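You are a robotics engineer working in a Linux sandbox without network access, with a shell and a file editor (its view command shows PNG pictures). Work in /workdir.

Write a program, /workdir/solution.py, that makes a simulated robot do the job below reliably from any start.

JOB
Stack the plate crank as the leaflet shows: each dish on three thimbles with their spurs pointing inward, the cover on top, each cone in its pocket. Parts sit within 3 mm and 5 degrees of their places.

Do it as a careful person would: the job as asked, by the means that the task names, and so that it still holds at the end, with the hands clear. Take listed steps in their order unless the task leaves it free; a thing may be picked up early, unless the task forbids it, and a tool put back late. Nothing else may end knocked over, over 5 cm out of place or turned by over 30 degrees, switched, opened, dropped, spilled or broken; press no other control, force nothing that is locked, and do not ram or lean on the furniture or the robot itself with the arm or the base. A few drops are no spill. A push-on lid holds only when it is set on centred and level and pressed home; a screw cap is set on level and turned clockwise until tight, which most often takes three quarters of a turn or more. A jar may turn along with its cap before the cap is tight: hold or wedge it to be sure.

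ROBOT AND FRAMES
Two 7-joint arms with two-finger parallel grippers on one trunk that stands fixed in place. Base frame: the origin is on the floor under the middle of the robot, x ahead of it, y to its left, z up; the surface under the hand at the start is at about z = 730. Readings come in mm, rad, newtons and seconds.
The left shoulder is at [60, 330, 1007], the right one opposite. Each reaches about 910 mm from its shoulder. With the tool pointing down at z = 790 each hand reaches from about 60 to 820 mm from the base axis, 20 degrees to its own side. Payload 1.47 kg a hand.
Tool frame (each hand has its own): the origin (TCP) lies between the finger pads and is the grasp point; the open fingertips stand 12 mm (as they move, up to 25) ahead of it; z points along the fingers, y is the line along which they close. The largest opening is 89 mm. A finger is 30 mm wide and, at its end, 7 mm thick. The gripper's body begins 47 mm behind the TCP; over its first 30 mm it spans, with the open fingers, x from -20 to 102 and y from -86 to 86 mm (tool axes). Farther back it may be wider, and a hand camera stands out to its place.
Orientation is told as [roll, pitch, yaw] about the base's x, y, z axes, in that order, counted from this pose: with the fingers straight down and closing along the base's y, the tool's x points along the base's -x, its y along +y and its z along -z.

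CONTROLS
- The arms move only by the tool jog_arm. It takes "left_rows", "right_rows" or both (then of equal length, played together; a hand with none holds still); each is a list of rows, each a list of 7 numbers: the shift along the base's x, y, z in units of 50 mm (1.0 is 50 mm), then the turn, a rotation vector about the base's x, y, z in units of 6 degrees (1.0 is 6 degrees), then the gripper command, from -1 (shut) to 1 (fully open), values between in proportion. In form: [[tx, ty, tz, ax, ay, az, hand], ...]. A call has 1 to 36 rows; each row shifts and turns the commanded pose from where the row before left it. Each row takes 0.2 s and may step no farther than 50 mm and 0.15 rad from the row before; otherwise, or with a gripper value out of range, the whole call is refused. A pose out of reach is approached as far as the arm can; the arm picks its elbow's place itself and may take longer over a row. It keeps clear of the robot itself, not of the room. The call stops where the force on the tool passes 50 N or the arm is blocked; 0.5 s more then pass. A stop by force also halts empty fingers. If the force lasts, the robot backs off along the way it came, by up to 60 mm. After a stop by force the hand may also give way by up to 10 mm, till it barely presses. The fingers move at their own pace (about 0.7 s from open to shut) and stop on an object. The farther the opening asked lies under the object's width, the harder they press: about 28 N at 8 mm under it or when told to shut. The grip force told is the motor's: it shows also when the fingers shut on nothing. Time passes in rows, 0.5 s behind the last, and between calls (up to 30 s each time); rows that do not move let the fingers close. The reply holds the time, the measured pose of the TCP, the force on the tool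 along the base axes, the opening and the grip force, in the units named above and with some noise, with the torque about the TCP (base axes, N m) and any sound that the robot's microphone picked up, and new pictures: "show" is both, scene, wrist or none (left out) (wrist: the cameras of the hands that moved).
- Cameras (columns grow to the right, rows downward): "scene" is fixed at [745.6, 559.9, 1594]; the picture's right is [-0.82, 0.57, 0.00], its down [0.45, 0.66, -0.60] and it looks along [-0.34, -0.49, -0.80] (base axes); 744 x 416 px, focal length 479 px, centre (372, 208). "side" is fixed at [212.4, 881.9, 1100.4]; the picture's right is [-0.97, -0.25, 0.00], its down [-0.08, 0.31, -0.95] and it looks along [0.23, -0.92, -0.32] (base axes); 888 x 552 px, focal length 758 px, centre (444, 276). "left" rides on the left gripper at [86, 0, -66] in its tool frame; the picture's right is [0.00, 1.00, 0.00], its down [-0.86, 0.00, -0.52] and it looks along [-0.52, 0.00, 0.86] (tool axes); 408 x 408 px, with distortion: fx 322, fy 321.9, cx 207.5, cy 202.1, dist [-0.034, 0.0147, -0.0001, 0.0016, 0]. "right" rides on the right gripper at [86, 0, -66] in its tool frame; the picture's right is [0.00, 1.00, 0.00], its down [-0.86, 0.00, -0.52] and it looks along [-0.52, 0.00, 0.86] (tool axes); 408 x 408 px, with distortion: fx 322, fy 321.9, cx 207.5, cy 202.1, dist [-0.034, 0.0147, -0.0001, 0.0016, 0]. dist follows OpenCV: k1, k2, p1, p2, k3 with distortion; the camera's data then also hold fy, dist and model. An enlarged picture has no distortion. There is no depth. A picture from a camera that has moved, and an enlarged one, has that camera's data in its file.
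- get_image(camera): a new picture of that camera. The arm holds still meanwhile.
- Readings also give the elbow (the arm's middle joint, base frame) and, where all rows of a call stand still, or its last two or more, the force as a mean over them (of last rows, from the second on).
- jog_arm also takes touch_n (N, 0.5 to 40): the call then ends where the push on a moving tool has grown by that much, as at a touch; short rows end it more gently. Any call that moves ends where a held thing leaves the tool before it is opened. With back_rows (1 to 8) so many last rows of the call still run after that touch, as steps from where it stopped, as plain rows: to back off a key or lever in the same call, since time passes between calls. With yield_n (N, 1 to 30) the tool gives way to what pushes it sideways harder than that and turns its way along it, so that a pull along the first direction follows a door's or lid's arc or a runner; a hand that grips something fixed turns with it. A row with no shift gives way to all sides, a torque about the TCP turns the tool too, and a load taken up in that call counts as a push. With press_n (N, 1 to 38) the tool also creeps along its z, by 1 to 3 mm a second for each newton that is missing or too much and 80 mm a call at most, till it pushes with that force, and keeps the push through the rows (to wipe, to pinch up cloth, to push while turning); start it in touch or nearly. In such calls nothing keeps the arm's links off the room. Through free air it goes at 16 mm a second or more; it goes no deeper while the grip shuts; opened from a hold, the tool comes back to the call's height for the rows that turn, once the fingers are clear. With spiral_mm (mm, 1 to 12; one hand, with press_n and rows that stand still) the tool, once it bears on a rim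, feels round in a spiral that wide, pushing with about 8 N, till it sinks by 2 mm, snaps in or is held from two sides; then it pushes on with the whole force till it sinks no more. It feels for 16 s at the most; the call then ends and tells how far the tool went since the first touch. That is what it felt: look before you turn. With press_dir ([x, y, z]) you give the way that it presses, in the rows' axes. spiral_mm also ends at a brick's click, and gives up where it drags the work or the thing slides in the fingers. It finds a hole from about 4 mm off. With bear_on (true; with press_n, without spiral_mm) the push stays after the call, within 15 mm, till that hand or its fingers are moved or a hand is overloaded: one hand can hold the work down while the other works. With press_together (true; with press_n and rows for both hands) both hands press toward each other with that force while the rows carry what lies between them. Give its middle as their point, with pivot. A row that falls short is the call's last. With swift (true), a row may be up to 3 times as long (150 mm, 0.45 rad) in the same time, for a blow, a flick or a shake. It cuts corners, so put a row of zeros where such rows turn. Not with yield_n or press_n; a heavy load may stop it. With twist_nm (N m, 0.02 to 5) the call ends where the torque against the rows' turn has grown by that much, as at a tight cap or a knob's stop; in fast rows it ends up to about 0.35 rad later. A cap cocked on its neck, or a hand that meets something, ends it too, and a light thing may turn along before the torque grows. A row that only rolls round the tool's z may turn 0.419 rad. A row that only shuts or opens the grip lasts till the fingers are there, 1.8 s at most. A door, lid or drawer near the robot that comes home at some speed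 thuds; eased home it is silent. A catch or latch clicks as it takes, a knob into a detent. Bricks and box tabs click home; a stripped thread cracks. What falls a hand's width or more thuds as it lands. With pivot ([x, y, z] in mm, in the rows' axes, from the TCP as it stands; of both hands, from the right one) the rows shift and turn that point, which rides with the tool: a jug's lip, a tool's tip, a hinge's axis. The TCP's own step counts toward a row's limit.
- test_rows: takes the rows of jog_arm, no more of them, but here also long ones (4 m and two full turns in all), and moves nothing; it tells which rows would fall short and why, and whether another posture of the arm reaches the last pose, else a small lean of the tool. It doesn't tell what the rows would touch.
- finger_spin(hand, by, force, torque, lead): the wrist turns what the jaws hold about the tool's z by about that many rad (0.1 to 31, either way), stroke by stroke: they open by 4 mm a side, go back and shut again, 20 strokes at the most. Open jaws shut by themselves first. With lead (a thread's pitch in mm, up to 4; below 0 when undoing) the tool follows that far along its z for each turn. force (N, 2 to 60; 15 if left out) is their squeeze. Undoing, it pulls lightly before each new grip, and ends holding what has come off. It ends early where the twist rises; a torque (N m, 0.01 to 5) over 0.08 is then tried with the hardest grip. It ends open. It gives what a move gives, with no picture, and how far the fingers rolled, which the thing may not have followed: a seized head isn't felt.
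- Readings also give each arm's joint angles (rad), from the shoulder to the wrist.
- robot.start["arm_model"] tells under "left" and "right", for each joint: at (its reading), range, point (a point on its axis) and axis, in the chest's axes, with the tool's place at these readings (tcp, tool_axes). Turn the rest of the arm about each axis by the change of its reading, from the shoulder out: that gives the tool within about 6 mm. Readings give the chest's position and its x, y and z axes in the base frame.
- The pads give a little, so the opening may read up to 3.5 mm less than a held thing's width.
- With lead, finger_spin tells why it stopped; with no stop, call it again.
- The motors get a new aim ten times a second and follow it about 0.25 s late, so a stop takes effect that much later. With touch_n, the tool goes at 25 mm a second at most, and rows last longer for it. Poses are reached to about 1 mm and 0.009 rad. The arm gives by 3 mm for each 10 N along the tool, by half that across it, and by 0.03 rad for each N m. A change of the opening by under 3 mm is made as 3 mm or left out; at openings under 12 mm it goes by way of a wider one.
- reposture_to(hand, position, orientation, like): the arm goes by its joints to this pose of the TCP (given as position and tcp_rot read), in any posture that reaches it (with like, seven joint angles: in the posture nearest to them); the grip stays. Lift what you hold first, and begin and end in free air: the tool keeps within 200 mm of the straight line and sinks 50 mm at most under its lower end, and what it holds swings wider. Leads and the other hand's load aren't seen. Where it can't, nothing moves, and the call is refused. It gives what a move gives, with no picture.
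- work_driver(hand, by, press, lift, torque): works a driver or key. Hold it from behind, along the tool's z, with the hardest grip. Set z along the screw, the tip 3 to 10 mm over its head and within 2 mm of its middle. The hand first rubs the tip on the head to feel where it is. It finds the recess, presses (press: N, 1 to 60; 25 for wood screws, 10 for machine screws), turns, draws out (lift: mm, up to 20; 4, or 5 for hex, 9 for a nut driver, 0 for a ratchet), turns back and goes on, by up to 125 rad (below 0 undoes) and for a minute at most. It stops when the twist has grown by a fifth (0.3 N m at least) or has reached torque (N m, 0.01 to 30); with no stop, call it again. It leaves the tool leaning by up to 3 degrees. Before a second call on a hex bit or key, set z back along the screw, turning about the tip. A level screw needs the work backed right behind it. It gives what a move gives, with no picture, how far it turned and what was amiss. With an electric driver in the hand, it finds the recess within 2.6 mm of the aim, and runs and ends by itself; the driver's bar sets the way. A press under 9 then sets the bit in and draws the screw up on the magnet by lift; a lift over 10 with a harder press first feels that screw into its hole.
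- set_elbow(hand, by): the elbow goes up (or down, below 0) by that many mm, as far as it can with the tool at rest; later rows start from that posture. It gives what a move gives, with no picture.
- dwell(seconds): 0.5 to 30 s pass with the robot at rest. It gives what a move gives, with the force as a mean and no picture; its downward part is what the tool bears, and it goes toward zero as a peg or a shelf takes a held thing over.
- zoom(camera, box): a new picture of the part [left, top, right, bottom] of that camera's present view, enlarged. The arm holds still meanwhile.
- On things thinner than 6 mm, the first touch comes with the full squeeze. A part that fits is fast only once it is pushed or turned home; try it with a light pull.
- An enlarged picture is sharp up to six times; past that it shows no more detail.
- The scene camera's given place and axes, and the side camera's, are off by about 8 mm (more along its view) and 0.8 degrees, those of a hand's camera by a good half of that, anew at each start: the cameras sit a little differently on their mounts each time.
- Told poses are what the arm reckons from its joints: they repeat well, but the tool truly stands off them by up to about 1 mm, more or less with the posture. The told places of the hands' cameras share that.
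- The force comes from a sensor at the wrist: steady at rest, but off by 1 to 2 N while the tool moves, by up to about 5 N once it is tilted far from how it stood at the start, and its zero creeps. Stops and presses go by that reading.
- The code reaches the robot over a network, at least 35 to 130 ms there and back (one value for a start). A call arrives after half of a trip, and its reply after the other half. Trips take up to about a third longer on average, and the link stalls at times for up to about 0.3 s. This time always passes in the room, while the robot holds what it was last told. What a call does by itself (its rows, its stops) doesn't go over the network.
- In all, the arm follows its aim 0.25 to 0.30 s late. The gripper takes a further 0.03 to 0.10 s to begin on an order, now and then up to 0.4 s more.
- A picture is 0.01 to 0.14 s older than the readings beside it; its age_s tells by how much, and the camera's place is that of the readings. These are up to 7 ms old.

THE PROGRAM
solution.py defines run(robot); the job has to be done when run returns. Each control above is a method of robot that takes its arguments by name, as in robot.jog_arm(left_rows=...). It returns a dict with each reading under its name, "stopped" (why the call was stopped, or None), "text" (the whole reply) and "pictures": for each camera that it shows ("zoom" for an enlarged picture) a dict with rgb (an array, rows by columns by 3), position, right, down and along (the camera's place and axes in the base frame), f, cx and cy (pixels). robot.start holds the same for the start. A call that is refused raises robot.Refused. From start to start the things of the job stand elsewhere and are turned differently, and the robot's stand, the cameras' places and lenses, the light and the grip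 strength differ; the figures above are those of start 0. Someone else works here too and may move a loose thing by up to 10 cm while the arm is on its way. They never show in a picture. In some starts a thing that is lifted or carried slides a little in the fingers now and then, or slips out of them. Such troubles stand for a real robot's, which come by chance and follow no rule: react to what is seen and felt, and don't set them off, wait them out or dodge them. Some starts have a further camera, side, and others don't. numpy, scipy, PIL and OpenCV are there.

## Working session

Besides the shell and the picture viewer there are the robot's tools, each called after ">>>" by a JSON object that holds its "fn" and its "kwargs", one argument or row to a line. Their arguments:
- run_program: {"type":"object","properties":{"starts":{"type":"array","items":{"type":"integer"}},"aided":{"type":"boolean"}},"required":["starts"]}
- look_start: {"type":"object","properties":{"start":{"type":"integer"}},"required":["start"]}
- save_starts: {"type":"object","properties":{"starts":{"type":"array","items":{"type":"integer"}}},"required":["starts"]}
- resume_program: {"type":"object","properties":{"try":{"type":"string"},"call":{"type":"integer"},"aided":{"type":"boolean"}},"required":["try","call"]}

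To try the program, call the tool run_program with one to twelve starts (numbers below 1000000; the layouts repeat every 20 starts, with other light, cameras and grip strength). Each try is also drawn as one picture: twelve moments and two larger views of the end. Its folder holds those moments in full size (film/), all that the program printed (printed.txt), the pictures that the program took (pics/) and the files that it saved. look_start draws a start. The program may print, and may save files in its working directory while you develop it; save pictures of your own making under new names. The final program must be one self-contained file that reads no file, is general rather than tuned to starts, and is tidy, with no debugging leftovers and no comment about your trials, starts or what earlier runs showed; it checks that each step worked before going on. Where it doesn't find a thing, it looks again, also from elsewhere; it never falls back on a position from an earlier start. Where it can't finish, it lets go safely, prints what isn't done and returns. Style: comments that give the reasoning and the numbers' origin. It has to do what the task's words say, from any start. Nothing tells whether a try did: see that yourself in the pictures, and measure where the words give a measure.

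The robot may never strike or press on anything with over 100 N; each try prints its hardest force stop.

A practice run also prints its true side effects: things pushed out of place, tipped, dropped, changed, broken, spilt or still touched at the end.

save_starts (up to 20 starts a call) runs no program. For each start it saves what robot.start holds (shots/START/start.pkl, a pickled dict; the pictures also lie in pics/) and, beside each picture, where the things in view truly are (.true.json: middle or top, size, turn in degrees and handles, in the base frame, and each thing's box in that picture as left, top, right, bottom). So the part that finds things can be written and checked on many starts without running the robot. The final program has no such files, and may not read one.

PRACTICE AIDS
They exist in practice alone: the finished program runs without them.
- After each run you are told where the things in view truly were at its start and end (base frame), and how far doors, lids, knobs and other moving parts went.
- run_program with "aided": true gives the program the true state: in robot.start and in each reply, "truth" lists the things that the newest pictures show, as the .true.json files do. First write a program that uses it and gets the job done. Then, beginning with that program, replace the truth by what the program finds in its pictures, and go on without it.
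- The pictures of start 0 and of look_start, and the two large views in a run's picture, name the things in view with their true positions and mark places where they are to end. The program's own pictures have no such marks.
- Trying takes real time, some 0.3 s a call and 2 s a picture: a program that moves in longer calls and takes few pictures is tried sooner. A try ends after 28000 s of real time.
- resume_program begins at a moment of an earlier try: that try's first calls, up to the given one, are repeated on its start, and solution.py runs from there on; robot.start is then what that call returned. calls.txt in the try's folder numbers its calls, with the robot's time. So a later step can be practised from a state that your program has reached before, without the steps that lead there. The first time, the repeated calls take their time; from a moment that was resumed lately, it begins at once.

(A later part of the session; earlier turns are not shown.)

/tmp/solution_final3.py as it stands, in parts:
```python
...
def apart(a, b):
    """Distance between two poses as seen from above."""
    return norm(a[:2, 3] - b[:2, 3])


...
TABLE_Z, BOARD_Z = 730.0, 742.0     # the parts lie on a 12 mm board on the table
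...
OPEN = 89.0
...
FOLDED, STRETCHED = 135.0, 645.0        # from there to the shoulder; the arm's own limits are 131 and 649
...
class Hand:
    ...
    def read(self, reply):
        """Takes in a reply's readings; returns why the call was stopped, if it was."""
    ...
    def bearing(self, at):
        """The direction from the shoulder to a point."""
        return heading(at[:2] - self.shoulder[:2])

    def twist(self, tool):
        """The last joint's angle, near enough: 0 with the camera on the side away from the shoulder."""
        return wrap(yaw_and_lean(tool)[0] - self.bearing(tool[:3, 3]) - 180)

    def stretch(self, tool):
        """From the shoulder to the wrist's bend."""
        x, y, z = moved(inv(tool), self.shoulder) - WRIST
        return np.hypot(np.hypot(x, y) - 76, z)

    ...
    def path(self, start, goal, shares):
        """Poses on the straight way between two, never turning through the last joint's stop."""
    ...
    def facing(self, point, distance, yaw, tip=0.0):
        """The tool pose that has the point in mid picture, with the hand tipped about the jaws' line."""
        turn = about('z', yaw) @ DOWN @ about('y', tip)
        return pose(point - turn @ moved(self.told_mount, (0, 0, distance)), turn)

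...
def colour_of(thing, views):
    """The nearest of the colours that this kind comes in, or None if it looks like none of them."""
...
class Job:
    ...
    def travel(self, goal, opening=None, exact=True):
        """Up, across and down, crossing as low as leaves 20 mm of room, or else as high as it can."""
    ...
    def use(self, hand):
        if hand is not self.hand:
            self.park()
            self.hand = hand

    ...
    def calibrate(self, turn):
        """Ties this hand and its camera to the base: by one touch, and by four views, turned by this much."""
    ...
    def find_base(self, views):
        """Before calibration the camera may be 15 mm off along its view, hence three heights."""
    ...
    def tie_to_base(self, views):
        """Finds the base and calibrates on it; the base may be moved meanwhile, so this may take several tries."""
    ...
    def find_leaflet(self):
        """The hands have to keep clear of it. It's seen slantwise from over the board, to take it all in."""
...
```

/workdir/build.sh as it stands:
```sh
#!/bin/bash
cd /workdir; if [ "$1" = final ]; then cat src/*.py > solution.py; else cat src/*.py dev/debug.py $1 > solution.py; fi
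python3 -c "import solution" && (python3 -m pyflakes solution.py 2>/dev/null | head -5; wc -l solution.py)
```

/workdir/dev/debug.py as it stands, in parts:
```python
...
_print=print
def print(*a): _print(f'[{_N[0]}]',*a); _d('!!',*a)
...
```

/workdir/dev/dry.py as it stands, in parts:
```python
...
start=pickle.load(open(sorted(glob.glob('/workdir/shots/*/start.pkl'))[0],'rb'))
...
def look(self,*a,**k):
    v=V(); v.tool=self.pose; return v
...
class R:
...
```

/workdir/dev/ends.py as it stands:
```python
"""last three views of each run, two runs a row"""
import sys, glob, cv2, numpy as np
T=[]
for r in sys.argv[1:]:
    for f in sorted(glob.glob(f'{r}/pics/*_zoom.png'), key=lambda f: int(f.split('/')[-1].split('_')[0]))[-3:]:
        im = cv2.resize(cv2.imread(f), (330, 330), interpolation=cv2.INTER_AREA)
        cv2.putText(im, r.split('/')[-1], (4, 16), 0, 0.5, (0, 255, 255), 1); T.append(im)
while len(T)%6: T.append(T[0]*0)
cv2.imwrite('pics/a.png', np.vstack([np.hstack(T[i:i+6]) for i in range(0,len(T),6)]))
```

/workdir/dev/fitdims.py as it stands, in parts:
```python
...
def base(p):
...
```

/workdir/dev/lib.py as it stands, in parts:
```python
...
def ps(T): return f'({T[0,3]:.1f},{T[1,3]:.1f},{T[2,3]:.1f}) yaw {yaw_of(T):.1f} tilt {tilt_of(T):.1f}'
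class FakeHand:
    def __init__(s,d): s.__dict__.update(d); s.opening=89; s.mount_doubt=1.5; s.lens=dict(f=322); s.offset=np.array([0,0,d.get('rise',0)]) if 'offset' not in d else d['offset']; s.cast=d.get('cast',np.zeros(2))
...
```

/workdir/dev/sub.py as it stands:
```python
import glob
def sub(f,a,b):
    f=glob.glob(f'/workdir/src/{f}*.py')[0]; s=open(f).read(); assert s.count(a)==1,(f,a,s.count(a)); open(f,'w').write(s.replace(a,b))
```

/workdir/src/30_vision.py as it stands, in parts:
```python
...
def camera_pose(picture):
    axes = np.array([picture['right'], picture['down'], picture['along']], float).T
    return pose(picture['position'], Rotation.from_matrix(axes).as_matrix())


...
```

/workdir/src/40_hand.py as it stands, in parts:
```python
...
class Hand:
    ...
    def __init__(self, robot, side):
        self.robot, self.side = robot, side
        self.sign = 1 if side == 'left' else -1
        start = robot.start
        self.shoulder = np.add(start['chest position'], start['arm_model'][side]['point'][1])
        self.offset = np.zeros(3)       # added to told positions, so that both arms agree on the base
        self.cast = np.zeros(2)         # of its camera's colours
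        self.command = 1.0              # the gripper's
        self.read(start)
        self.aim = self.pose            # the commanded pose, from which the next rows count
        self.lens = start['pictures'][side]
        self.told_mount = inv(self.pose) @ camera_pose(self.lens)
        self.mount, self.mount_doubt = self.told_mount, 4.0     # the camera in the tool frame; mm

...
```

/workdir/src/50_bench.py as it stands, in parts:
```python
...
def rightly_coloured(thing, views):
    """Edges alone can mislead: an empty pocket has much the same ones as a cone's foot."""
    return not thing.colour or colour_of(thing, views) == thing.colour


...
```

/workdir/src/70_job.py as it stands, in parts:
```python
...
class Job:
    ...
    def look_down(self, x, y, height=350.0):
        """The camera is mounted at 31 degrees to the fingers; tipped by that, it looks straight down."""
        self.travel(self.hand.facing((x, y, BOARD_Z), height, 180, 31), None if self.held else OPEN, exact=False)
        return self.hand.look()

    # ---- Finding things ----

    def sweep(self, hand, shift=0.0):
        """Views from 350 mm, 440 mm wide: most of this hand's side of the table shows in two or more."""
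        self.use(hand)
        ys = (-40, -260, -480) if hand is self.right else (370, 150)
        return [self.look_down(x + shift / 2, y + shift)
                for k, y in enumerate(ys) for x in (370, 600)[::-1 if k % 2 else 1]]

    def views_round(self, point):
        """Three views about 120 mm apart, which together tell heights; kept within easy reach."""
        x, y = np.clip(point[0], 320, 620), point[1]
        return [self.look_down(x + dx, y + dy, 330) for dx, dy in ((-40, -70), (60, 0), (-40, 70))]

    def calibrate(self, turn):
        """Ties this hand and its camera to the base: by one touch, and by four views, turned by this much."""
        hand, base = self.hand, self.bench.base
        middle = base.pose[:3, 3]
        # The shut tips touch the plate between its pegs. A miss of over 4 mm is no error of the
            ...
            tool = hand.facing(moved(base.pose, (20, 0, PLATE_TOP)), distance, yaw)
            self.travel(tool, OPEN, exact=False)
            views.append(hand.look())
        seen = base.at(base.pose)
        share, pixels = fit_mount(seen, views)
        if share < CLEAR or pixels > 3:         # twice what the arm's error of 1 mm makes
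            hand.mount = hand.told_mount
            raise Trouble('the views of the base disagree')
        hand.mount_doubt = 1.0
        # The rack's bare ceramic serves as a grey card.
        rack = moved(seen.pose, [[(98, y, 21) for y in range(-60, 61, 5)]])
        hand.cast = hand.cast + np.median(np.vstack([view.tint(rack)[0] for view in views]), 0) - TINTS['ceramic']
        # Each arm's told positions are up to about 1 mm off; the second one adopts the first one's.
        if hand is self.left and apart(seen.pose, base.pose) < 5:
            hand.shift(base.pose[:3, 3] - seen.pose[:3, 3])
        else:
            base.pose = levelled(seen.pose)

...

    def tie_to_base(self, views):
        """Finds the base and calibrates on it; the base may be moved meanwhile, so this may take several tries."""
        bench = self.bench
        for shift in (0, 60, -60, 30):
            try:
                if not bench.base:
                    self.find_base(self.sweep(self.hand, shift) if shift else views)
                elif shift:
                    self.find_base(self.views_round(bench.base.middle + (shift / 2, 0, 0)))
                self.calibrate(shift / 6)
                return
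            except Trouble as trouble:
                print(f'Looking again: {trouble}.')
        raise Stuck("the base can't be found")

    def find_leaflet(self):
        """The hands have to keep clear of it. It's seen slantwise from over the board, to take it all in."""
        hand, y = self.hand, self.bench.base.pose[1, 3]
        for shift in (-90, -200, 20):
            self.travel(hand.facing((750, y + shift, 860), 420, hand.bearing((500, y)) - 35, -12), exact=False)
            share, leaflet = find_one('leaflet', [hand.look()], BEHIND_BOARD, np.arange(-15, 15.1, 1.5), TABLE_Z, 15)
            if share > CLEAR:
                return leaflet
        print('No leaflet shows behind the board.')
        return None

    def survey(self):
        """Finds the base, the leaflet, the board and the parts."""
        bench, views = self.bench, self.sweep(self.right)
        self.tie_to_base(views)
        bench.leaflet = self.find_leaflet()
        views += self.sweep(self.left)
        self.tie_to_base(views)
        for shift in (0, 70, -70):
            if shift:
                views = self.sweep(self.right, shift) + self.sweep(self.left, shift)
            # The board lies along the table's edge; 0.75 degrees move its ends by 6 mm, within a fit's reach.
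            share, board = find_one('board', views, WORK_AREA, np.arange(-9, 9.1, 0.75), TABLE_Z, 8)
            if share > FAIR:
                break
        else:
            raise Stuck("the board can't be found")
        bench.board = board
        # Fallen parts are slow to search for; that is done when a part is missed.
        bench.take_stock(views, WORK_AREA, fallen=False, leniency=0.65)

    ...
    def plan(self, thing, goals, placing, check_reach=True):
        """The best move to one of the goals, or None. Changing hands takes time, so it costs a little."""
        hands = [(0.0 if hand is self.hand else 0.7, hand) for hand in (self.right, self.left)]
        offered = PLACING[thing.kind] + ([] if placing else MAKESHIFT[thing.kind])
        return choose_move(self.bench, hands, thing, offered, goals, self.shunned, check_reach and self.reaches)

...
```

View /workdir/pics/b.png

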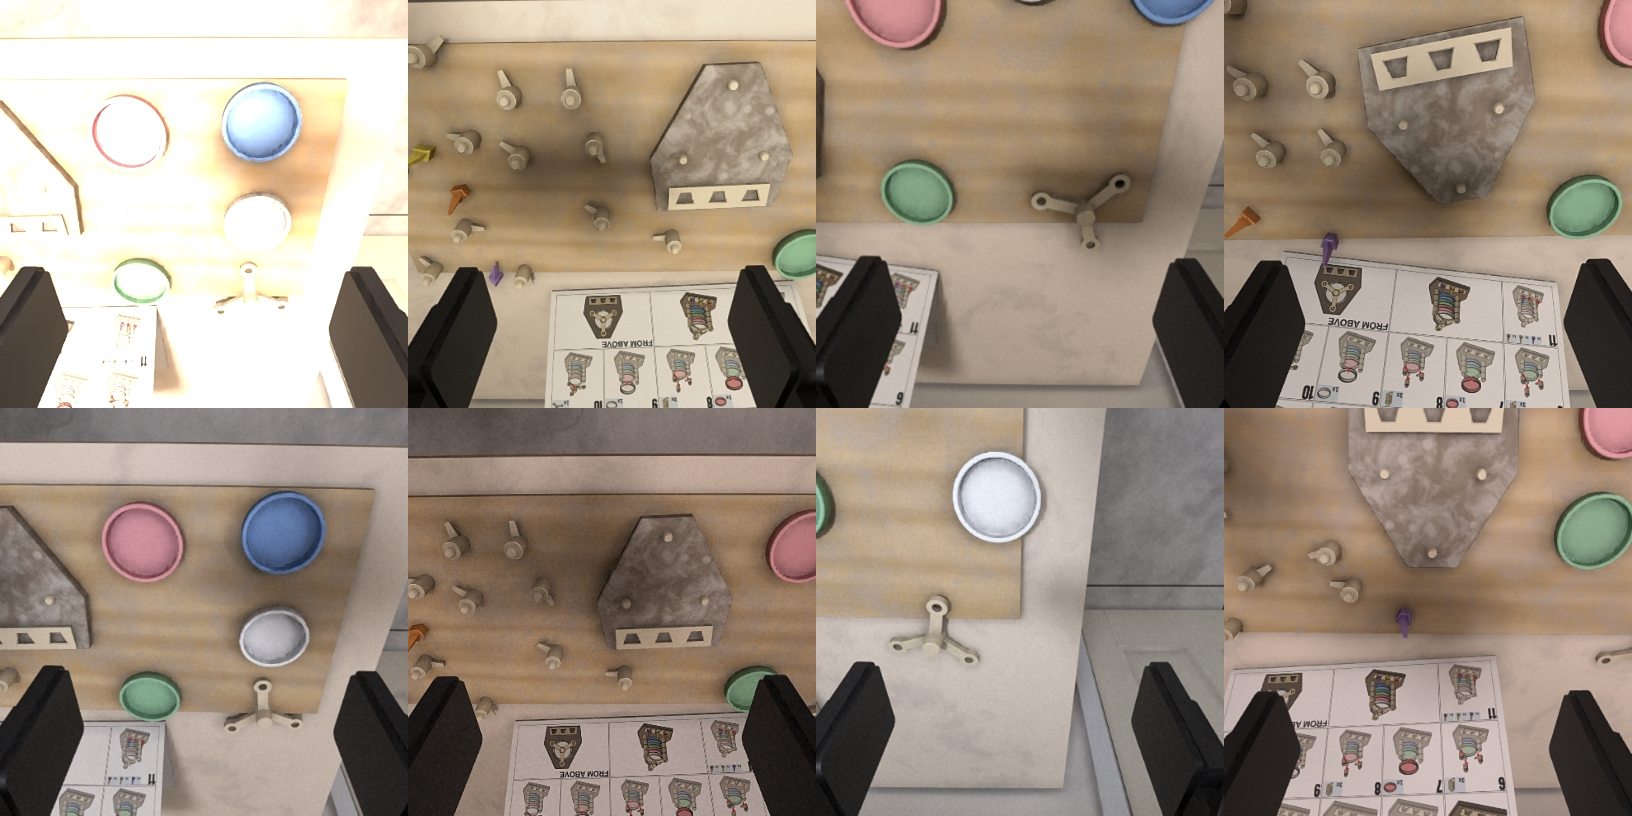

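>>> {"fn": "save_starts", "kwargs": {
  "starts": [1000,1001,1002,1003,1004,1005,1006,1007,1008,1009,1010,1011,1012,1013,1014,1015,1016,1017,1018,1019]
}}

```text
shots/1000: start.pkl, pics/000_scene.true.json, pics/000_right.true.json, pics/000_left.true.json, pics/000_side.true.json
shots/1001: start.pkl, pics/000_scene.true.json, pics/000_right.true.json, pics/000_left.true.json, pics/000_side.true.json
shots/1002: start.pkl, pics/000_scene.true.json, pics/000_right.true.json, pics/000_left.true.json, pics/000_side.true.json
shots/1003: start.pkl, pics/000_scene.true.json, pics/000_right.true.json, pics/000_left.true.json, pics/000_side.true.json
shots/1004: start.pkl, pics/000_scene.true.json, pics/000_right.true.json, pics/000_left.true.json, pics/000_side.true.json
shots/1005: start.pkl, pics/000_scene.true.json, pics/000_right.true.json, pics/000_left.true.json, pics/000_side.true.json
shots/1006: start.pkl, pics/000_scene.true.json, pics/000_right.true.json, pics/000_left.true.json, pics/000_side.true.json
shots/1007: start.pkl, pics/000_scene.true.json, pics/000_right.true.json, pics/000_left.true.json, pics/000_side.true.json
shots/1008: start.pkl, pics/000_scene.true.json, pics/000_right.true.json, pics/000_left.true.json, pics/000_side.true.json
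shots/1009: start.pkl, pics/000_scene.true.json, pics/000_right.true.json, pics/000_left.true.json, pics/000_side.true.json
shots/1010: start.pkl, pics/000_scene.true.json, pics/000_right.true.json, pics/000_left.true.json, pics/000_side.true.json
shots/1011: start.pkl, pics/000_scene.true.json, pics/000_right.true.json, pics/000_left.true.json, pics/000_side.true.json
shots/1012: start.pkl, pics/000_scene.true.json, pics/000_right.true.json, pics/000_left.true.json, pics/000_side.true.json
shots/1013: start.pkl, pics/000_scene.true.json, pics/000_right.true.json, pics/000_left.true.json, pics/000_side.true.json
shots/1014: start.pkl, pics/000_scene.true.json, pics/000_right.true.json, pics/000_left.true.json, pics/000_side.true.json
shots/1015: start.pkl, pics/000_scene.true.json, pics/000_right.true.json, pics/000_left.true.json, pics/000_side.true.json
shots/1016: start.pkl, pics/000_scene.true.json, pics/000_right.true.json, pics/000_left.true.json, pics/000_side.true.json
shots/1017: start.pkl, pics/000_scene.true.json, pics/000_right.true.json, pics/000_left.true.json, pics/000_side.true.json
shots/1018: start.pkl, pics/000_scene.true.json, pics/000_right.true.json, pics/000_left.true.json, pics/000_side.true.json
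shots/1019: start.pkl, pics/000_scene.true.json, pics/000_right.true.json, pics/000_left.true.json, pics/000_side.true.json
```

```bash
cd /workdir; python3 dev/ends.py runs/050_start20[0-79]; ls shots | wc -l
```

```text
40
```

View /workdir/pics/a.png

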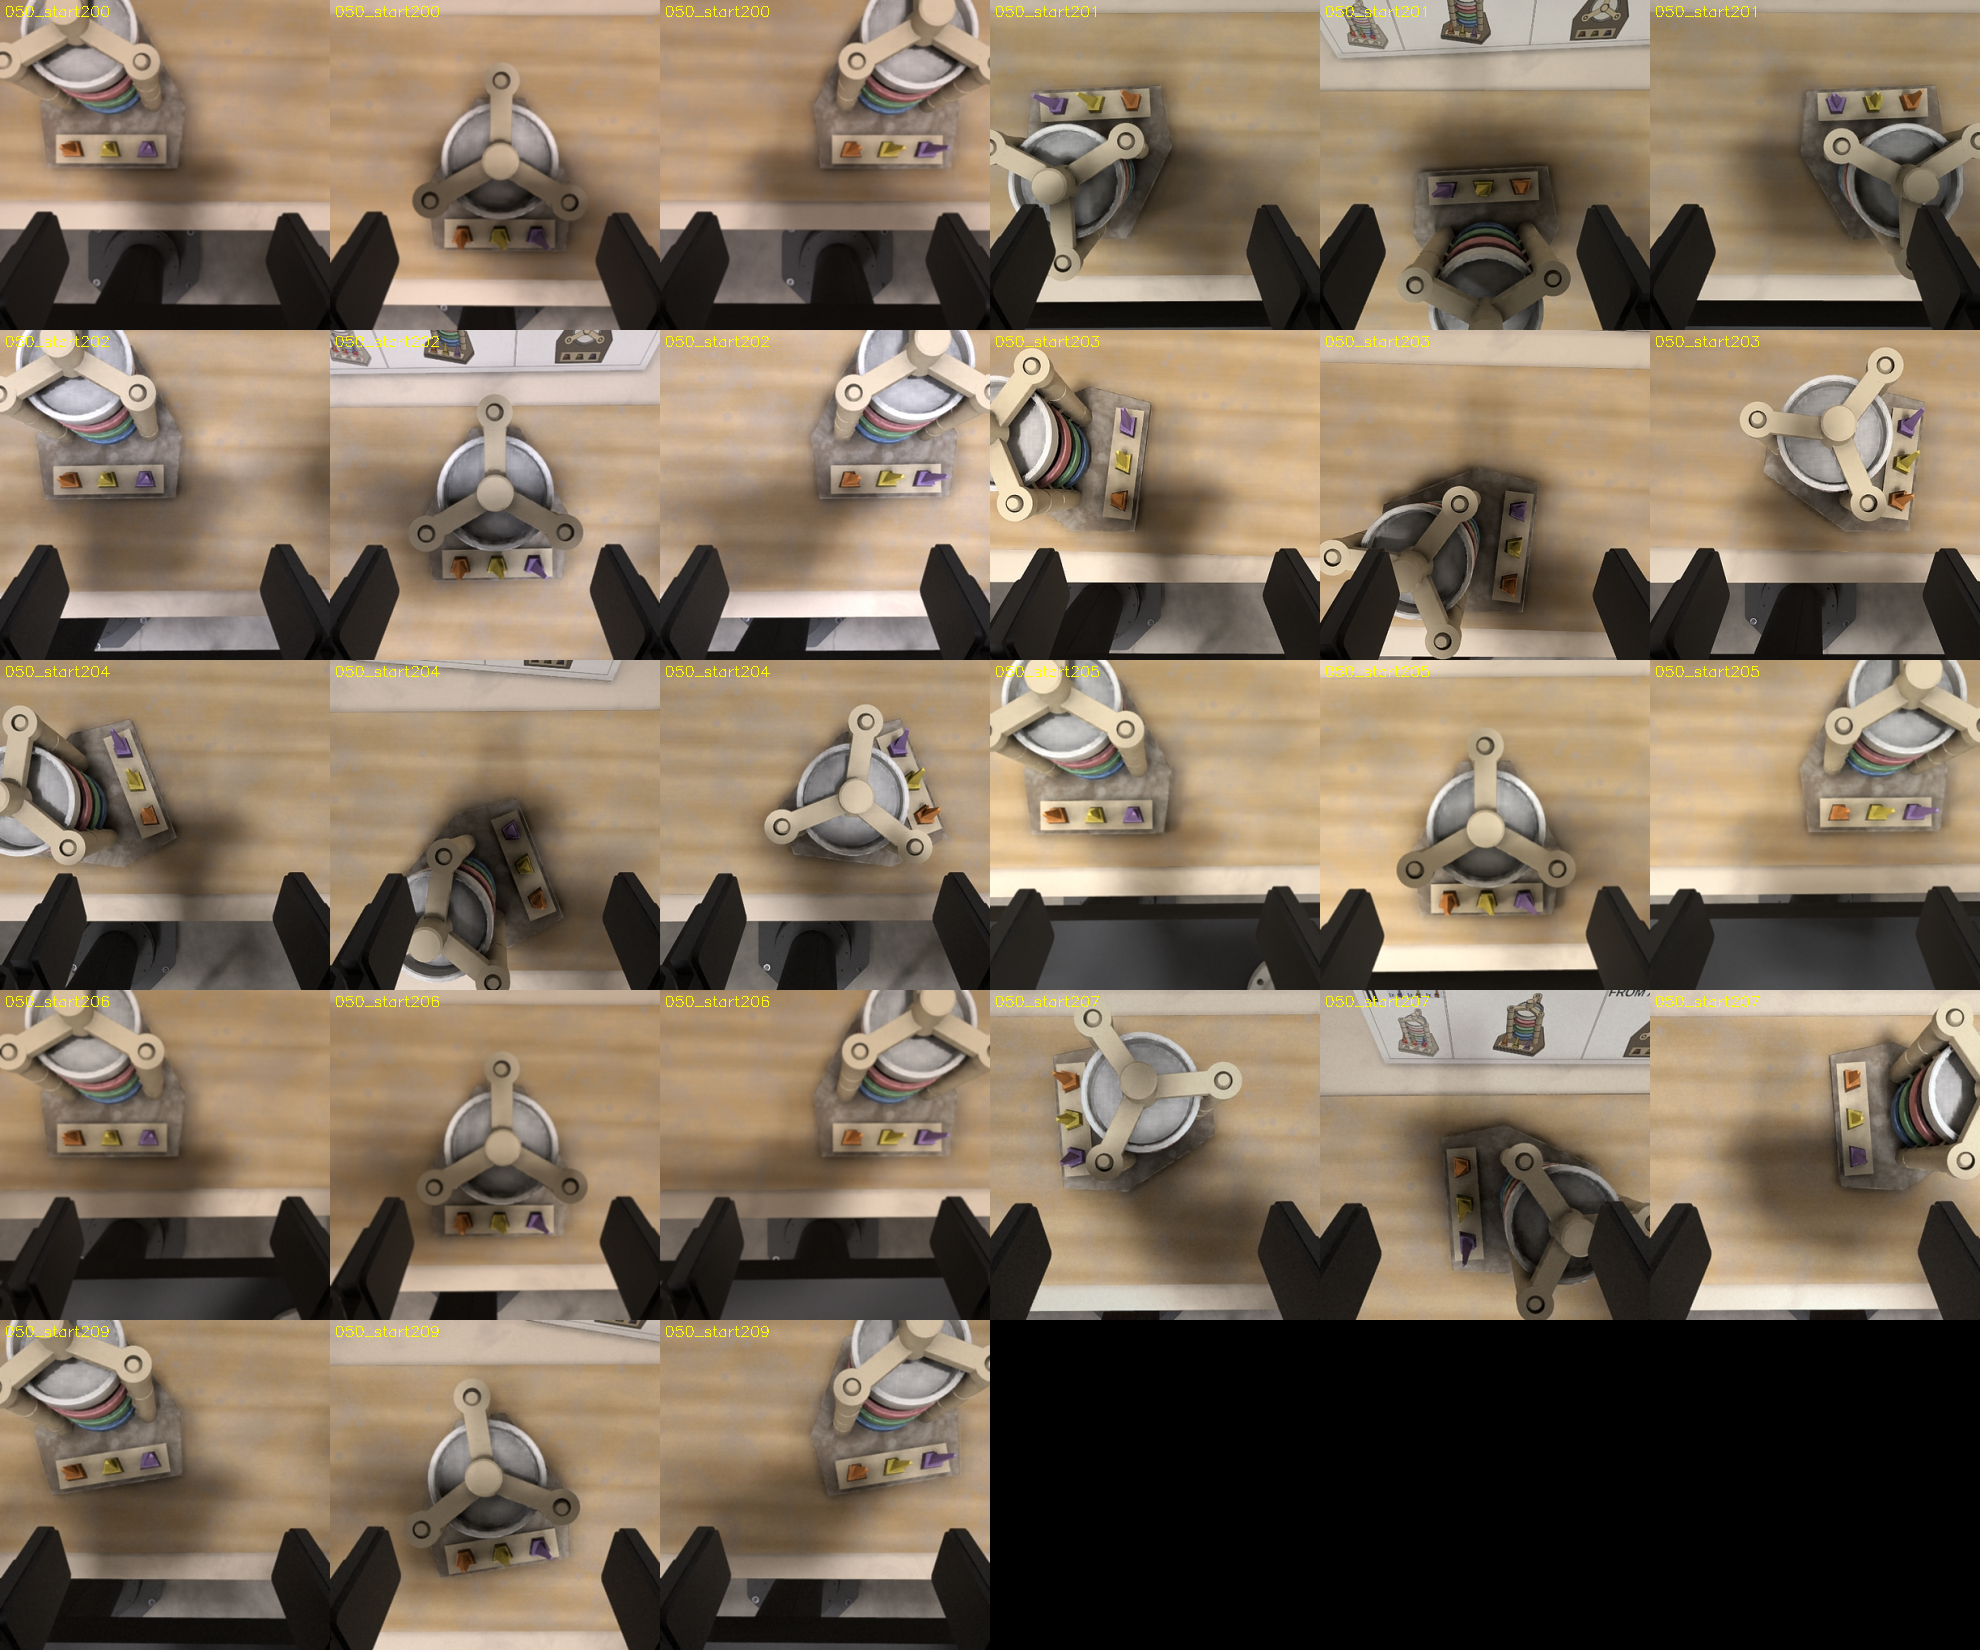

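>>> {"fn": "save_starts", "kwargs": {
  "starts": [1020,1021,1022,1023,1024,1025,1026,1027,1028,1029,1030,1031,1032,1033,1034,1035,1036,1037,1038,1039]
}}

```text
shots/1020: start.pkl, pics/000_scene.true.json, pics/000_right.true.json, pics/000_left.true.json, pics/000_side.true.json
shots/1021: start.pkl, pics/000_scene.true.json, pics/000_right.true.json, pics/000_left.true.json, pics/000_side.true.json
shots/1022: start.pkl, pics/000_scene.true.json, pics/000_right.true.json, pics/000_left.true.json, pics/000_side.true.json
shots/1023: start.pkl, pics/000_scene.true.json, pics/000_right.true.json, pics/000_left.true.json, pics/000_side.true.json
shots/1024: start.pkl, pics/000_scene.true.json, pics/000_right.true.json, pics/000_left.true.json, pics/000_side.true.json
shots/1025: start.pkl, pics/000_scene.true.json, pics/000_right.true.json, pics/000_left.true.json, pics/000_side.true.json
shots/1026: start.pkl, pics/000_scene.true.json, pics/000_right.true.json, pics/000_left.true.json, pics/000_side.true.json
shots/1027: start.pkl, pics/000_scene.true.json, pics/000_right.true.json, pics/000_left.true.json, pics/000_side.true.json
shots/1028: start.pkl, pics/000_scene.true.json, pics/000_right.true.json, pics/000_left.true.json, pics/000_side.true.json
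shots/1029: start.pkl, pics/000_scene.true.json, pics/000_right.true.json, pics/000_left.true.json, pics/000_side.true.json
shots/1030: start.pkl, pics/000_scene.true.json, pics/000_right.true.json, pics/000_left.true.json, pics/000_side.true.json
shots/1031: start.pkl, pics/000_scene.true.json, pics/000_right.true.json, pics/000_left.true.json, pics/000_side.true.json
shots/1032: start.pkl, pics/000_scene.true.json, pics/000_right.true.json, pics/000_left.true.json, pics/000_side.true.json
shots/1033: start.pkl, pics/000_scene.true.json, pics/000_right.true.json, pics/000_left.true.json, pics/000_side.true.json
shots/1034: start.pkl, pics/000_scene.true.json, pics/000_right.true.json, pics/000_left.true.json, pics/000_side.true.json
shots/1035: start.pkl, pics/000_scene.true.json, pics/000_right.true.json, pics/000_left.true.json, pics/000_side.true.json
shots/1036: start.pkl, pics/000_scene.true.json, pics/000_right.true.json, pics/000_left.true.json, pics/000_side.true.json
shots/1037: start.pkl, pics/000_scene.true.json, pics/000_right.true.json, pics/000_left.true.json, pics/000_side.true.json
shots/1038: start.pkl, pics/000_scene.true.json, pics/000_right.true.json, pics/000_left.true.json, pics/000_side.true.json
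shots/1039: start.pkl, pics/000_scene.true.json, pics/000_right.true.json, pics/000_left.true.json, pics/000_side.true.json
```

>>> {"fn": "save_starts", "kwargs": {
  "starts": [1040,1041,1042,1043,1044,1045,1046,1047,1048,1049,1050,1051,1052,1053,1054,1055,1056,1057,1058,1059]
}}

```text
shots/1040: start.pkl, pics/000_scene.true.json, pics/000_right.true.json, pics/000_left.true.json, pics/000_side.true.json
shots/1041: start.pkl, pics/000_scene.true.json, pics/000_right.true.json, pics/000_left.true.json, pics/000_side.true.json
shots/1042: start.pkl, pics/000_scene.true.json, pics/000_right.true.json, pics/000_left.true.json, pics/000_side.true.json
shots/1043: start.pkl, pics/000_scene.true.json, pics/000_right.true.json, pics/000_left.true.json, pics/000_side.true.json
shots/1044: start.pkl, pics/000_scene.true.json, pics/000_right.true.json, pics/000_left.true.json, pics/000_side.true.json
shots/1045: start.pkl, pics/000_scene.true.json, pics/000_right.true.json, pics/000_left.true.json, pics/000_side.true.json
shots/1046: start.pkl, pics/000_scene.true.json, pics/000_right.true.json, pics/000_left.true.json, pics/000_side.true.json
shots/1047: start.pkl, pics/000_scene.true.json, pics/000_right.true.json, pics/000_left.true.json, pics/000_side.true.json
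shots/1048: start.pkl, pics/000_scene.true.json, pics/000_right.true.json, pics/000_left.true.json, pics/000_side.true.json
shots/1049: start.pkl, pics/000_scene.true.json, pics/000_right.true.json, pics/000_left.true.json, pics/000_side.true.json
shots/1050: start.pkl, pics/000_scene.true.json, pics/000_right.true.json, pics/000_left.true.json, pics/000_side.true.json
shots/1051: start.pkl, pics/000_scene.true.json, pics/000_right.true.json, pics/000_left.true.json, pics/000_side.true.json
shots/1052: start.pkl, pics/000_scene.true.json, pics/000_right.true.json, pics/000_left.true.json, pics/000_side.true.json
shots/1053: start.pkl, pics/000_scene.true.json, pics/000_right.true.json, pics/000_left.true.json, pics/000_side.true.json
shots/1054: start.pkl, pics/000_scene.true.json, pics/000_right.true.json, pics/000_left.true.json, pics/000_side.true.json
shots/1055: start.pkl, pics/000_scene.true.json, pics/000_right.true.json, pics/000_left.true.json, pics/000_side.true.json
shots/1056: start.pkl, pics/000_scene.true.json, pics/000_right.true.json, pics/000_left.true.json, pics/000_side.true.json
shots/1057: start.pkl, pics/000_scene.true.json, pics/000_right.true.json, pics/000_left.true.json, pics/000_side.true.json
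shots/1058: start.pkl, pics/000_scene.true.json, pics/000_right.true.json, pics/000_left.true.json, pics/000_side.true.json
shots/1059: start.pkl, pics/000_scene.true.json, pics/000_right.true.json, pics/000_left.true.json, pics/000_side.true.json
```

>>> {"fn": "save_starts", "kwargs": {
  "starts": [1060,1061,1062,1063,1064,1065,1066,1067,1068,1069,1070,1071,1072,1073,1074,1075,1076,1077,1078,1079]
}}

```text
shots/1060: start.pkl, pics/000_scene.true.json, pics/000_right.true.json, pics/000_left.true.json, pics/000_side.true.json
shots/1061: start.pkl, pics/000_scene.true.json, pics/000_right.true.json, pics/000_left.true.json, pics/000_side.true.json
shots/1062: start.pkl, pics/000_scene.true.json, pics/000_right.true.json, pics/000_left.true.json, pics/000_side.true.json
shots/1063: start.pkl, pics/000_scene.true.json, pics/000_right.true.json, pics/000_left.true.json, pics/000_side.true.json
shots/1064: start.pkl, pics/000_scene.true.json, pics/000_right.true.json, pics/000_left.true.json, pics/000_side.true.json
shots/1065: start.pkl, pics/000_scene.true.json, pics/000_right.true.json, pics/000_left.true.json, pics/000_side.true.json
shots/1066: start.pkl, pics/000_scene.true.json, pics/000_right.true.json, pics/000_left.true.json, pics/000_side.true.json
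shots/1067: start.pkl, pics/000_scene.true.json, pics/000_right.true.json, pics/000_left.true.json, pics/000_side.true.json
shots/1068: start.pkl, pics/000_scene.true.json, pics/000_right.true.json, pics/000_left.true.json, pics/000_side.true.json
shots/1069: start.pkl, pics/000_scene.true.json, pics/000_right.true.json, pics/000_left.true.json, pics/000_side.true.json
shots/1070: start.pkl, pics/000_scene.true.json, pics/000_right.true.json, pics/000_left.true.json, pics/000_side.true.json
shots/1071: start.pkl, pics/000_scene.true.json, pics/000_right.true.json, pics/000_left.true.json, pics/000_side.true.json
shots/1072: start.pkl, pics/000_scene.true.json, pics/000_right.true.json, pics/000_left.true.json, pics/000_side.true.json
shots/1073: start.pkl, pics/000_scene.true.json, pics/000_right.true.json, pics/000_left.true.json, pics/000_side.true.json
shots/1074: start.pkl, pics/000_scene.true.json, pics/000_right.true.json, pics/000_left.true.json, pics/000_side.true.json
shots/1075: start.pkl, pics/000_scene.true.json, pics/000_right.true.json, pics/000_left.true.json, pics/000_side.true.json
shots/1076: start.pkl, pics/000_scene.true.json, pics/000_right.true.json, pics/000_left.true.json, pics/000_side.true.json
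shots/1077: start.pkl, pics/000_scene.true.json, pics/000_right.true.json, pics/000_left.true.json, pics/000_side.true.json
shots/1078: start.pkl, pics/000_scene.true.json, pics/000_right.true.json, pics/000_left.true.json, pics/000_side.true.json
shots/1079: start.pkl, pics/000_scene.true.json, pics/000_right.true.json, pics/000_left.true.json, pics/000_side.true.json
```

>>> {"fn": "save_starts", "kwargs": {
  "starts": [1088,1108,1128,1148,1168,1188,1084,1104,1124,1144,1164,1184,1086,1106,1126,1146,1166,1186,1206,1208]
}}

```text
shots/1088: start.pkl, pics/000_scene.true.json, pics/000_right.true.json, pics/000_left.true.json, pics/000_side.true.json
shots/1108: start.pkl, pics/000_scene.true.json, pics/000_right.true.json, pics/000_left.true.json, pics/000_side.true.json
shots/1128: start.pkl, pics/000_scene.true.json, pics/000_right.true.json, pics/000_left.true.json, pics/000_side.true.json
shots/1148: start.pkl, pics/000_scene.true.json, pics/000_right.true.json, pics/000_left.true.json, pics/000_side.true.json
shots/1168: start.pkl, pics/000_scene.true.json, pics/000_right.true.json, pics/000_left.true.json, pics/000_side.true.json
shots/1188: start.pkl, pics/000_scene.true.json, pics/000_right.true.json, pics/000_left.true.json, pics/000_side.true.json
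shots/1084: start.pkl, pics/000_scene.true.json, pics/000_right.true.json, pics/000_left.true.json, pics/000_side.true.json
shots/1104: start.pkl, pics/000_scene.true.json, pics/000_right.true.json, pics/000_left.true.json, pics/000_side.true.json
shots/1124: start.pkl, pics/000_scene.true.json, pics/000_right.true.json, pics/000_left.true.json, pics/000_side.true.json
shots/1144: start.pkl, pics/000_scene.true.json, pics/000_right.true.json, pics/000_left.true.json, pics/000_side.true.json
shots/1164: start.pkl, pics/000_scene.true.json, pics/000_right.true.json, pics/000_left.true.json, pics/000_side.true.json
shots/1184: start.pkl, pics/000_scene.true.json, pics/000_right.true.json, pics/000_left.true.json, pics/000_side.true.json
shots/1086: start.pkl, pics/000_scene.true.json, pics/000_right.true.json, pics/000_left.true.json, pics/000_side.true.json
shots/1106: start.pkl, pics/000_scene.true.json, pics/000_right.true.json, pics/000_left.true.json, pics/000_side.true.json
shots/1126: start.pkl, pics/000_scene.true.json, pics/000_right.true.json, pics/000_left.true.json, pics/000_side.true.json
shots/1146: start.pkl, pics/000_scene.true.json, pics/000_right.true.json, pics/000_left.true.json, pics/000_side.true.json
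shots/1166: start.pkl, pics/000_scene.true.json, pics/000_right.true.json, pics/000_left.true.json, pics/000_side.true.json
shots/1186: start.pkl, pics/000_scene.true.json, pics/000_right.true.json, pics/000_left.true.json, pics/000_side.true.json
shots/1206: start.pkl, pics/000_scene.true.json, pics/000_right.true.json, pics/000_left.true.json, pics/000_side.true.json
shots/1208: start.pkl, pics/000_scene.true.json, pics/000_right.true.json, pics/000_left.true.json, pics/000_side.true.json
```

```bash
cd /workdir && cat > dev/expo.py <<'EOF'
import cv2,numpy as np,glob,os
rows={}
for r in sorted(glob.glob('runs/*_start*'))+glob.glob('shots/*'):
    if not os.path.exists(r+'/pics/000_left.png'): continue
    s=int(r.split('start')[1] if 'start' in r else r.split('/')[1]); o=[s,s%20]
    for c in ('left','right','scene'):
        im=cv2.imread(f'{r}/pics/000_{c}.png'); o+=[np.median(im.mean(2)),(im.max(2)>=250).mean()]
    rows[s]=o
a=np.array(list(rows.values())); np.set_printoptions(suppress=True,precision=2,linewidth=200)
print(len(a)); print(a[np.argsort(-np.maximum(a[:,3],a[:,5]))][:18]); print(a[np.argsort(np.minimum(a[:,2],a[:,4]))][:6])
for k in range(20): b=a[a[:,1]==k]; print(k,len(b),np.sort(b[:,2])[[0,len(b)//2,-1]].round(),np.sort(b[:,4])[[0,len(b)//2,-1]].round())
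EOF
python3 dev/expo.py
```

```text
239
[[ 208.      8.    253.67    0.83  150.67    0.    144.33    0.03]
 [  64.      4.    141.67    0.    208.67    0.45  139.67    0.04]
 [   6.      6.    210.33    0.31  141.67    0.    110.      0.01]
 [ 126.      6.    178.33    0.09  182.      0.25  135.33    0.02]
 [1148.      8.    180.33    0.12  154.33    0.    156.33    0.04]
 [ 148.      8.    180.33    0.09  154.33    0.    142.33    0.  ]
 [1006.      6.    168.67    0.07  136.67    0.    116.67    0.  ]
 [ 144.      4.    158.      0.05  129.67    0.     99.33    0.  ]
 [1027.      7.    157.67    0.    159.67    0.05  138.33    0.03]
 [1068.      8.    137.67    0.    149.      0.05  148.      0.08]
 [1126.      6.    128.33    0.    174.      0.04  141.33    0.15]
 [ 124.      4.    148.67    0.04  130.33    0.    120.67    0.01]
 [ 140.      0.    156.33    0.    168.      0.04  149.33    0.01]
 [1038.     18.    145.      0.    166.67    0.04  131.67    0.03]
 [1055.     15.    162.33    0.03  146.33    0.    133.33    0.01]
 [1000.      0.    150.67    0.03  122.67    0.    117.33    0.03]
 [1011.     11.    153.      0.03  153.33    0.02  137.33    0.01]
 [1065.      5.    165.33    0.03  100.67    0.    123.67    0.  ]]
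[[ 149.      9.    137.33    0.     83.67    0.    123.33    0.  ]
 [1064.      4.    143.      0.     96.33    0.    124.33    0.01]
 [  53.     13.    157.67    0.02   97.67    0.    142.33    0.07]
 [1065.      5.    165.33    0.03  100.67    0.    123.67    0.  ]
 [ 143.      3.    141.33    0.    104.67    0.    127.      0.02]
 [1034.     14.    163.67    0.01  104.67    0.    123.      0.03]]
0 11 [117. 135. 156.] [109. 129. 168.]
1 11 [117. 131. 151.] [121. 130. 158.]
2 12 [113. 140. 166.] [120. 134. 162.]
3 12 [113. 139. 164.] [105. 126. 150.]
4 18 [116. 142. 158.] [ 96. 134. 209.]
5 11 [115. 133. 171.] [101. 138. 163.]
6 20 [116. 145. 210.] [115. 137. 182.]
7 13 [120. 140. 158.] [112. 127. 160.]
8 20 [110. 139. 254.] [109. 132. 154.]
9 13 [110. 150. 171.] [ 84. 137. 161.]
10 11 [116. 134. 158.] [116. 131. 138.]
11 11 [113. 137. 156.] [114. 134. 164.]
12 11 [119. 141. 161.] [115. 128. 156.]
13 10 [133. 144. 169.] [ 98. 136. 164.]
14 10 [122. 135. 173.] [105. 135. 146.]
15 9 [115. 141. 162.] [114. 137. 156.]
16 9 [113. 137. 150.] [127. 143. 156.]
17 9 [108. 136. 155.] [120. 134. 167.]
18 10 [122. 141. 159.] [110. 131. 167.]
19 8 [129. 147. 165.] [110. 131. 148.]
```

```bash
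cd /workdir && cp -r src /tmp/src_final3 && cat > /tmp/p3.py <<'EOF'
exec(open('dev/sub.py').read())
sub('40',"""        self.told_mount = inv(self.pose) @ camera_pose(self.lens)
""","""        # A camera keeps its exposure. With half its picture at full scale, colours are lost, and pale
        # parts show only from close by, in the hand's own shade.
        self.dazzled = bool(np.mean(self.lens['rgb'].max(2) >= 250) > 0.5)
        self.told_mount = inv(self.pose) @ camera_pose(self.lens)
""")
sub('50',"""    return not thing.colour or colour_of(thing, views) == thing.colour
""","""    return not thing.colour or views[0].hand.dazzled or colour_of(thing, views) == thing.colour
""")
sub('70','''        """The camera is mounted at 31 degrees to the fingers; tipped by that, it looks straight down."""
        self.travel(self.hand.facing((x, y, BOARD_Z), height, 180, 31), None if self.held else OPEN, exact=False)
        return self.hand.look()

    # ---- Finding things ----

    def sweep(self, hand, shift=0.0):
        """Views from 350 mm, 440 mm wide: most of this hand's side of the table shows in two or more."""
        self.use(hand)
''','''        """The camera is mounted at 31 degrees to the fingers; tipped by that, it looks straight down.

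        Where the arm doesn't reach so far, it looks outward from the shoulder at a slant.
        """
        hand, point = self.hand, np.array([x, y, BOARD_Z])
        for yaw, slant in [(180, 0)] + [(hand.bearing(point) + 180, slant) for slant in range(0, 41, 8)]:
            tool = hand.facing(point, height / np.cos(np.radians(slant)), yaw, 31 + slant)
            if hand.stretch(tool) < STRETCHED - 12:
                break
        self.travel(tool, None if self.held else OPEN, exact=False)
        return hand.look()

    # ---- Finding things ----

    def use_to_search(self, hand):
        """Uses this hand, or the other one if only that one's camera sees well."""
        self.use(min((hand, self.right, self.left), key=lambda each: each.dazzled))

    def sweep(self, hand, shift=0.0):
        """Views from 350 mm, 440 mm wide: most of this hand's side of the table shows in two or more."""
        self.use_to_search(hand)
''')
sub('70','''        x, y = np.clip(point[0], 320, 620), point[1]
''','''        if not self.held:
            self.use_to_search(self.hand)
        x, y = np.clip(point[0], 320, 620), point[1]
''')
sub('70','''        hand.mount_doubt = 1.0
''','''        second = min(self.right.mount_doubt, self.left.mount_doubt) == 1
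        hand.mount_doubt = 1.0
''')
sub('70',"if hand is self.left and apart(seen.pose, base.pose) < 5:","if second and apart(seen.pose, base.pose) < 5:")
sub('70','''    def tie_to_base(self, views):''','''    def tie_to_base(self, hand, views):''')
sub('70','''self.find_base(self.sweep(self.hand, shift) if shift else views)''','''self.find_base(self.sweep(self.right, shift) if shift else views)''')
sub('70','''                self.calibrate(shift / 6)
''','''                self.use(hand)
                self.calibrate(shift / 6)
''')
sub('70','''            self.travel(hand.facing((750, y + shift, 860), 420, hand.bearing((500, y)) - 35, -12), exact=False)
''','''            yaw = hand.bearing((500, y)) + 35 * hand.sign
            self.travel(hand.facing((750, y + shift, 860), 420, yaw, -12), exact=False)
''')
sub('70','''        self.tie_to_base(views)
        bench.leaflet = self.find_leaflet()
        views += self.sweep(self.left)
        self.tie_to_base(views)
''','''        other = self.left if self.hand is self.right else self.right
        self.tie_to_base(self.hand, views)
        bench.leaflet = self.find_leaflet()
        views += self.sweep(self.left)
        self.tie_to_base(other, views)
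''')
sub('70','''        """The best move to one of the goals, or None. Changing hands takes time, so it costs a little."""
        hands = [(0.0 if hand is self.hand else 0.7, hand) for hand in (self.right, self.left)]
''','''        """The best move to one of the goals, or None. Changing hands costs a little, a dazzled camera much."""
        hands = [(0.7 * (hand is not self.hand) + 6 * hand.dazzled, hand) for hand in (self.right, self.left)]
''')
EOF
python3 /tmp/p3.py && cat > /tmp/h4.py <<'EOF'

# dazzle a camera by start: chosen from the start's left y reading
_run3=run
def _gain(rgb,g): return np.clip(255*((rgb/255.)**2.2*g)**(1/2.2),0,255).round().astype(np.uint8)
class _Dazzle:
    def __init__(s,r,side,share):
        s._r=r; s.Refused=r.Refused; s.start=r.start; s.side=side
        rgb=r.start['pictures'][side]['rgb']
        s.g=next((g for g in np.arange(1,40,.25) if np.median(_gain(rgb,g).mean(2))>=share),1)
        r.start['pictures'][side]['rgb']=_gain(rgb,s.g); _print('DAZZLE',side,s.g,np.mean(r.start['pictures'][side]['rgb'].max(2)>=250))
    def __getattr__(s,n): return getattr(s._r,n)
    def zoom(s,**k):
        r=s._r.zoom(**k)
        if k['camera']==s.side: r['pictures']['zoom']['rgb']=_gain(r['pictures']['zoom']['rgb'],s.g)
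        return r
def run(robot):
    if np.median(robot.start['pictures']['left']['rgb'].mean(2))>250: return _run3(robot)
    _run3(_Dazzle(robot,'right',253.6))
EOF
./build.sh /tmp/h4.py; sed -i 's/class FakeHand:/class FakeHand:\n    dazzled=False/' dev/lib.py; python3 - <<'EOF'
import sys; sys.argv=['x','0','0']
exec(open('dev/dry.py').read())
r=R(); job=Job(r)
for hand in (job.right,job.left):
  for side in ((-40,-260,-480),(370,150)):
    out=[]
    for shift in (0,70,-70):
      for y in side:
        for x in (370,600):
            point=np.array([x+shift/2,y+shift,BOARD_Z])
            for yaw, slant in [(180, -1)] + [(hand.bearing(point) + 180, slant) for slant in range(0, 41, 8)]:
                tool = hand.facing(point, 350 / np.cos(np.radians(max(slant,0))), yaw, 31 + max(slant,0))
                if hand.stretch(tool) < STRETCHED - 12: break
            out.append(f'{slant}/{hand.stretch(tool):.0f}/{hand.twist(tool):.0f}')
    print(hand.side,side,' '.join(out))
EOF
```

```text
2022 solution.py
[0] right (-40, -260, -480) -1/305/-47 -1/436/-30 -1/184/-14 -1/352/-8 -1/215/29 -1/372/17 -1/372/-50 -1/503/-34 -1/227/-25 -1/399/-15 -1/205/15 -1/385/9 -1/244/-43 -1/373/-25 -1/162/0 -1/315/0 -1/244/43 -1/373/25
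[0] right (370, 150) 0/557/0 8/609/0 -1/463/-61 -1/563/-44 0/632/0 16/625/0 -1/535/-61 0/586/0 -1/593/-69 0/597/0 -1/393/-60 -1/491/-41
[0] left (-40, -260, -480) -1/369/54 -1/486/36 -1/564/65 0/591/0 8/593/0 24/582/0 -1/327/44 -1/469/29 -1/509/59 -1/615/44 0/607/0 16/603/0 -1/421/62 -1/514/43 -1/623/70 0/621/0 16/588/0 24/622/0
[0] left (370, 150) -1/178/-8 -1/349/-4 -1/232/34 -1/384/20 -1/215/-20 -1/392/-11 -1/215/20 -1/392/12 -1/164/7 -1/317/4 -1/266/47 -1/389/28
```

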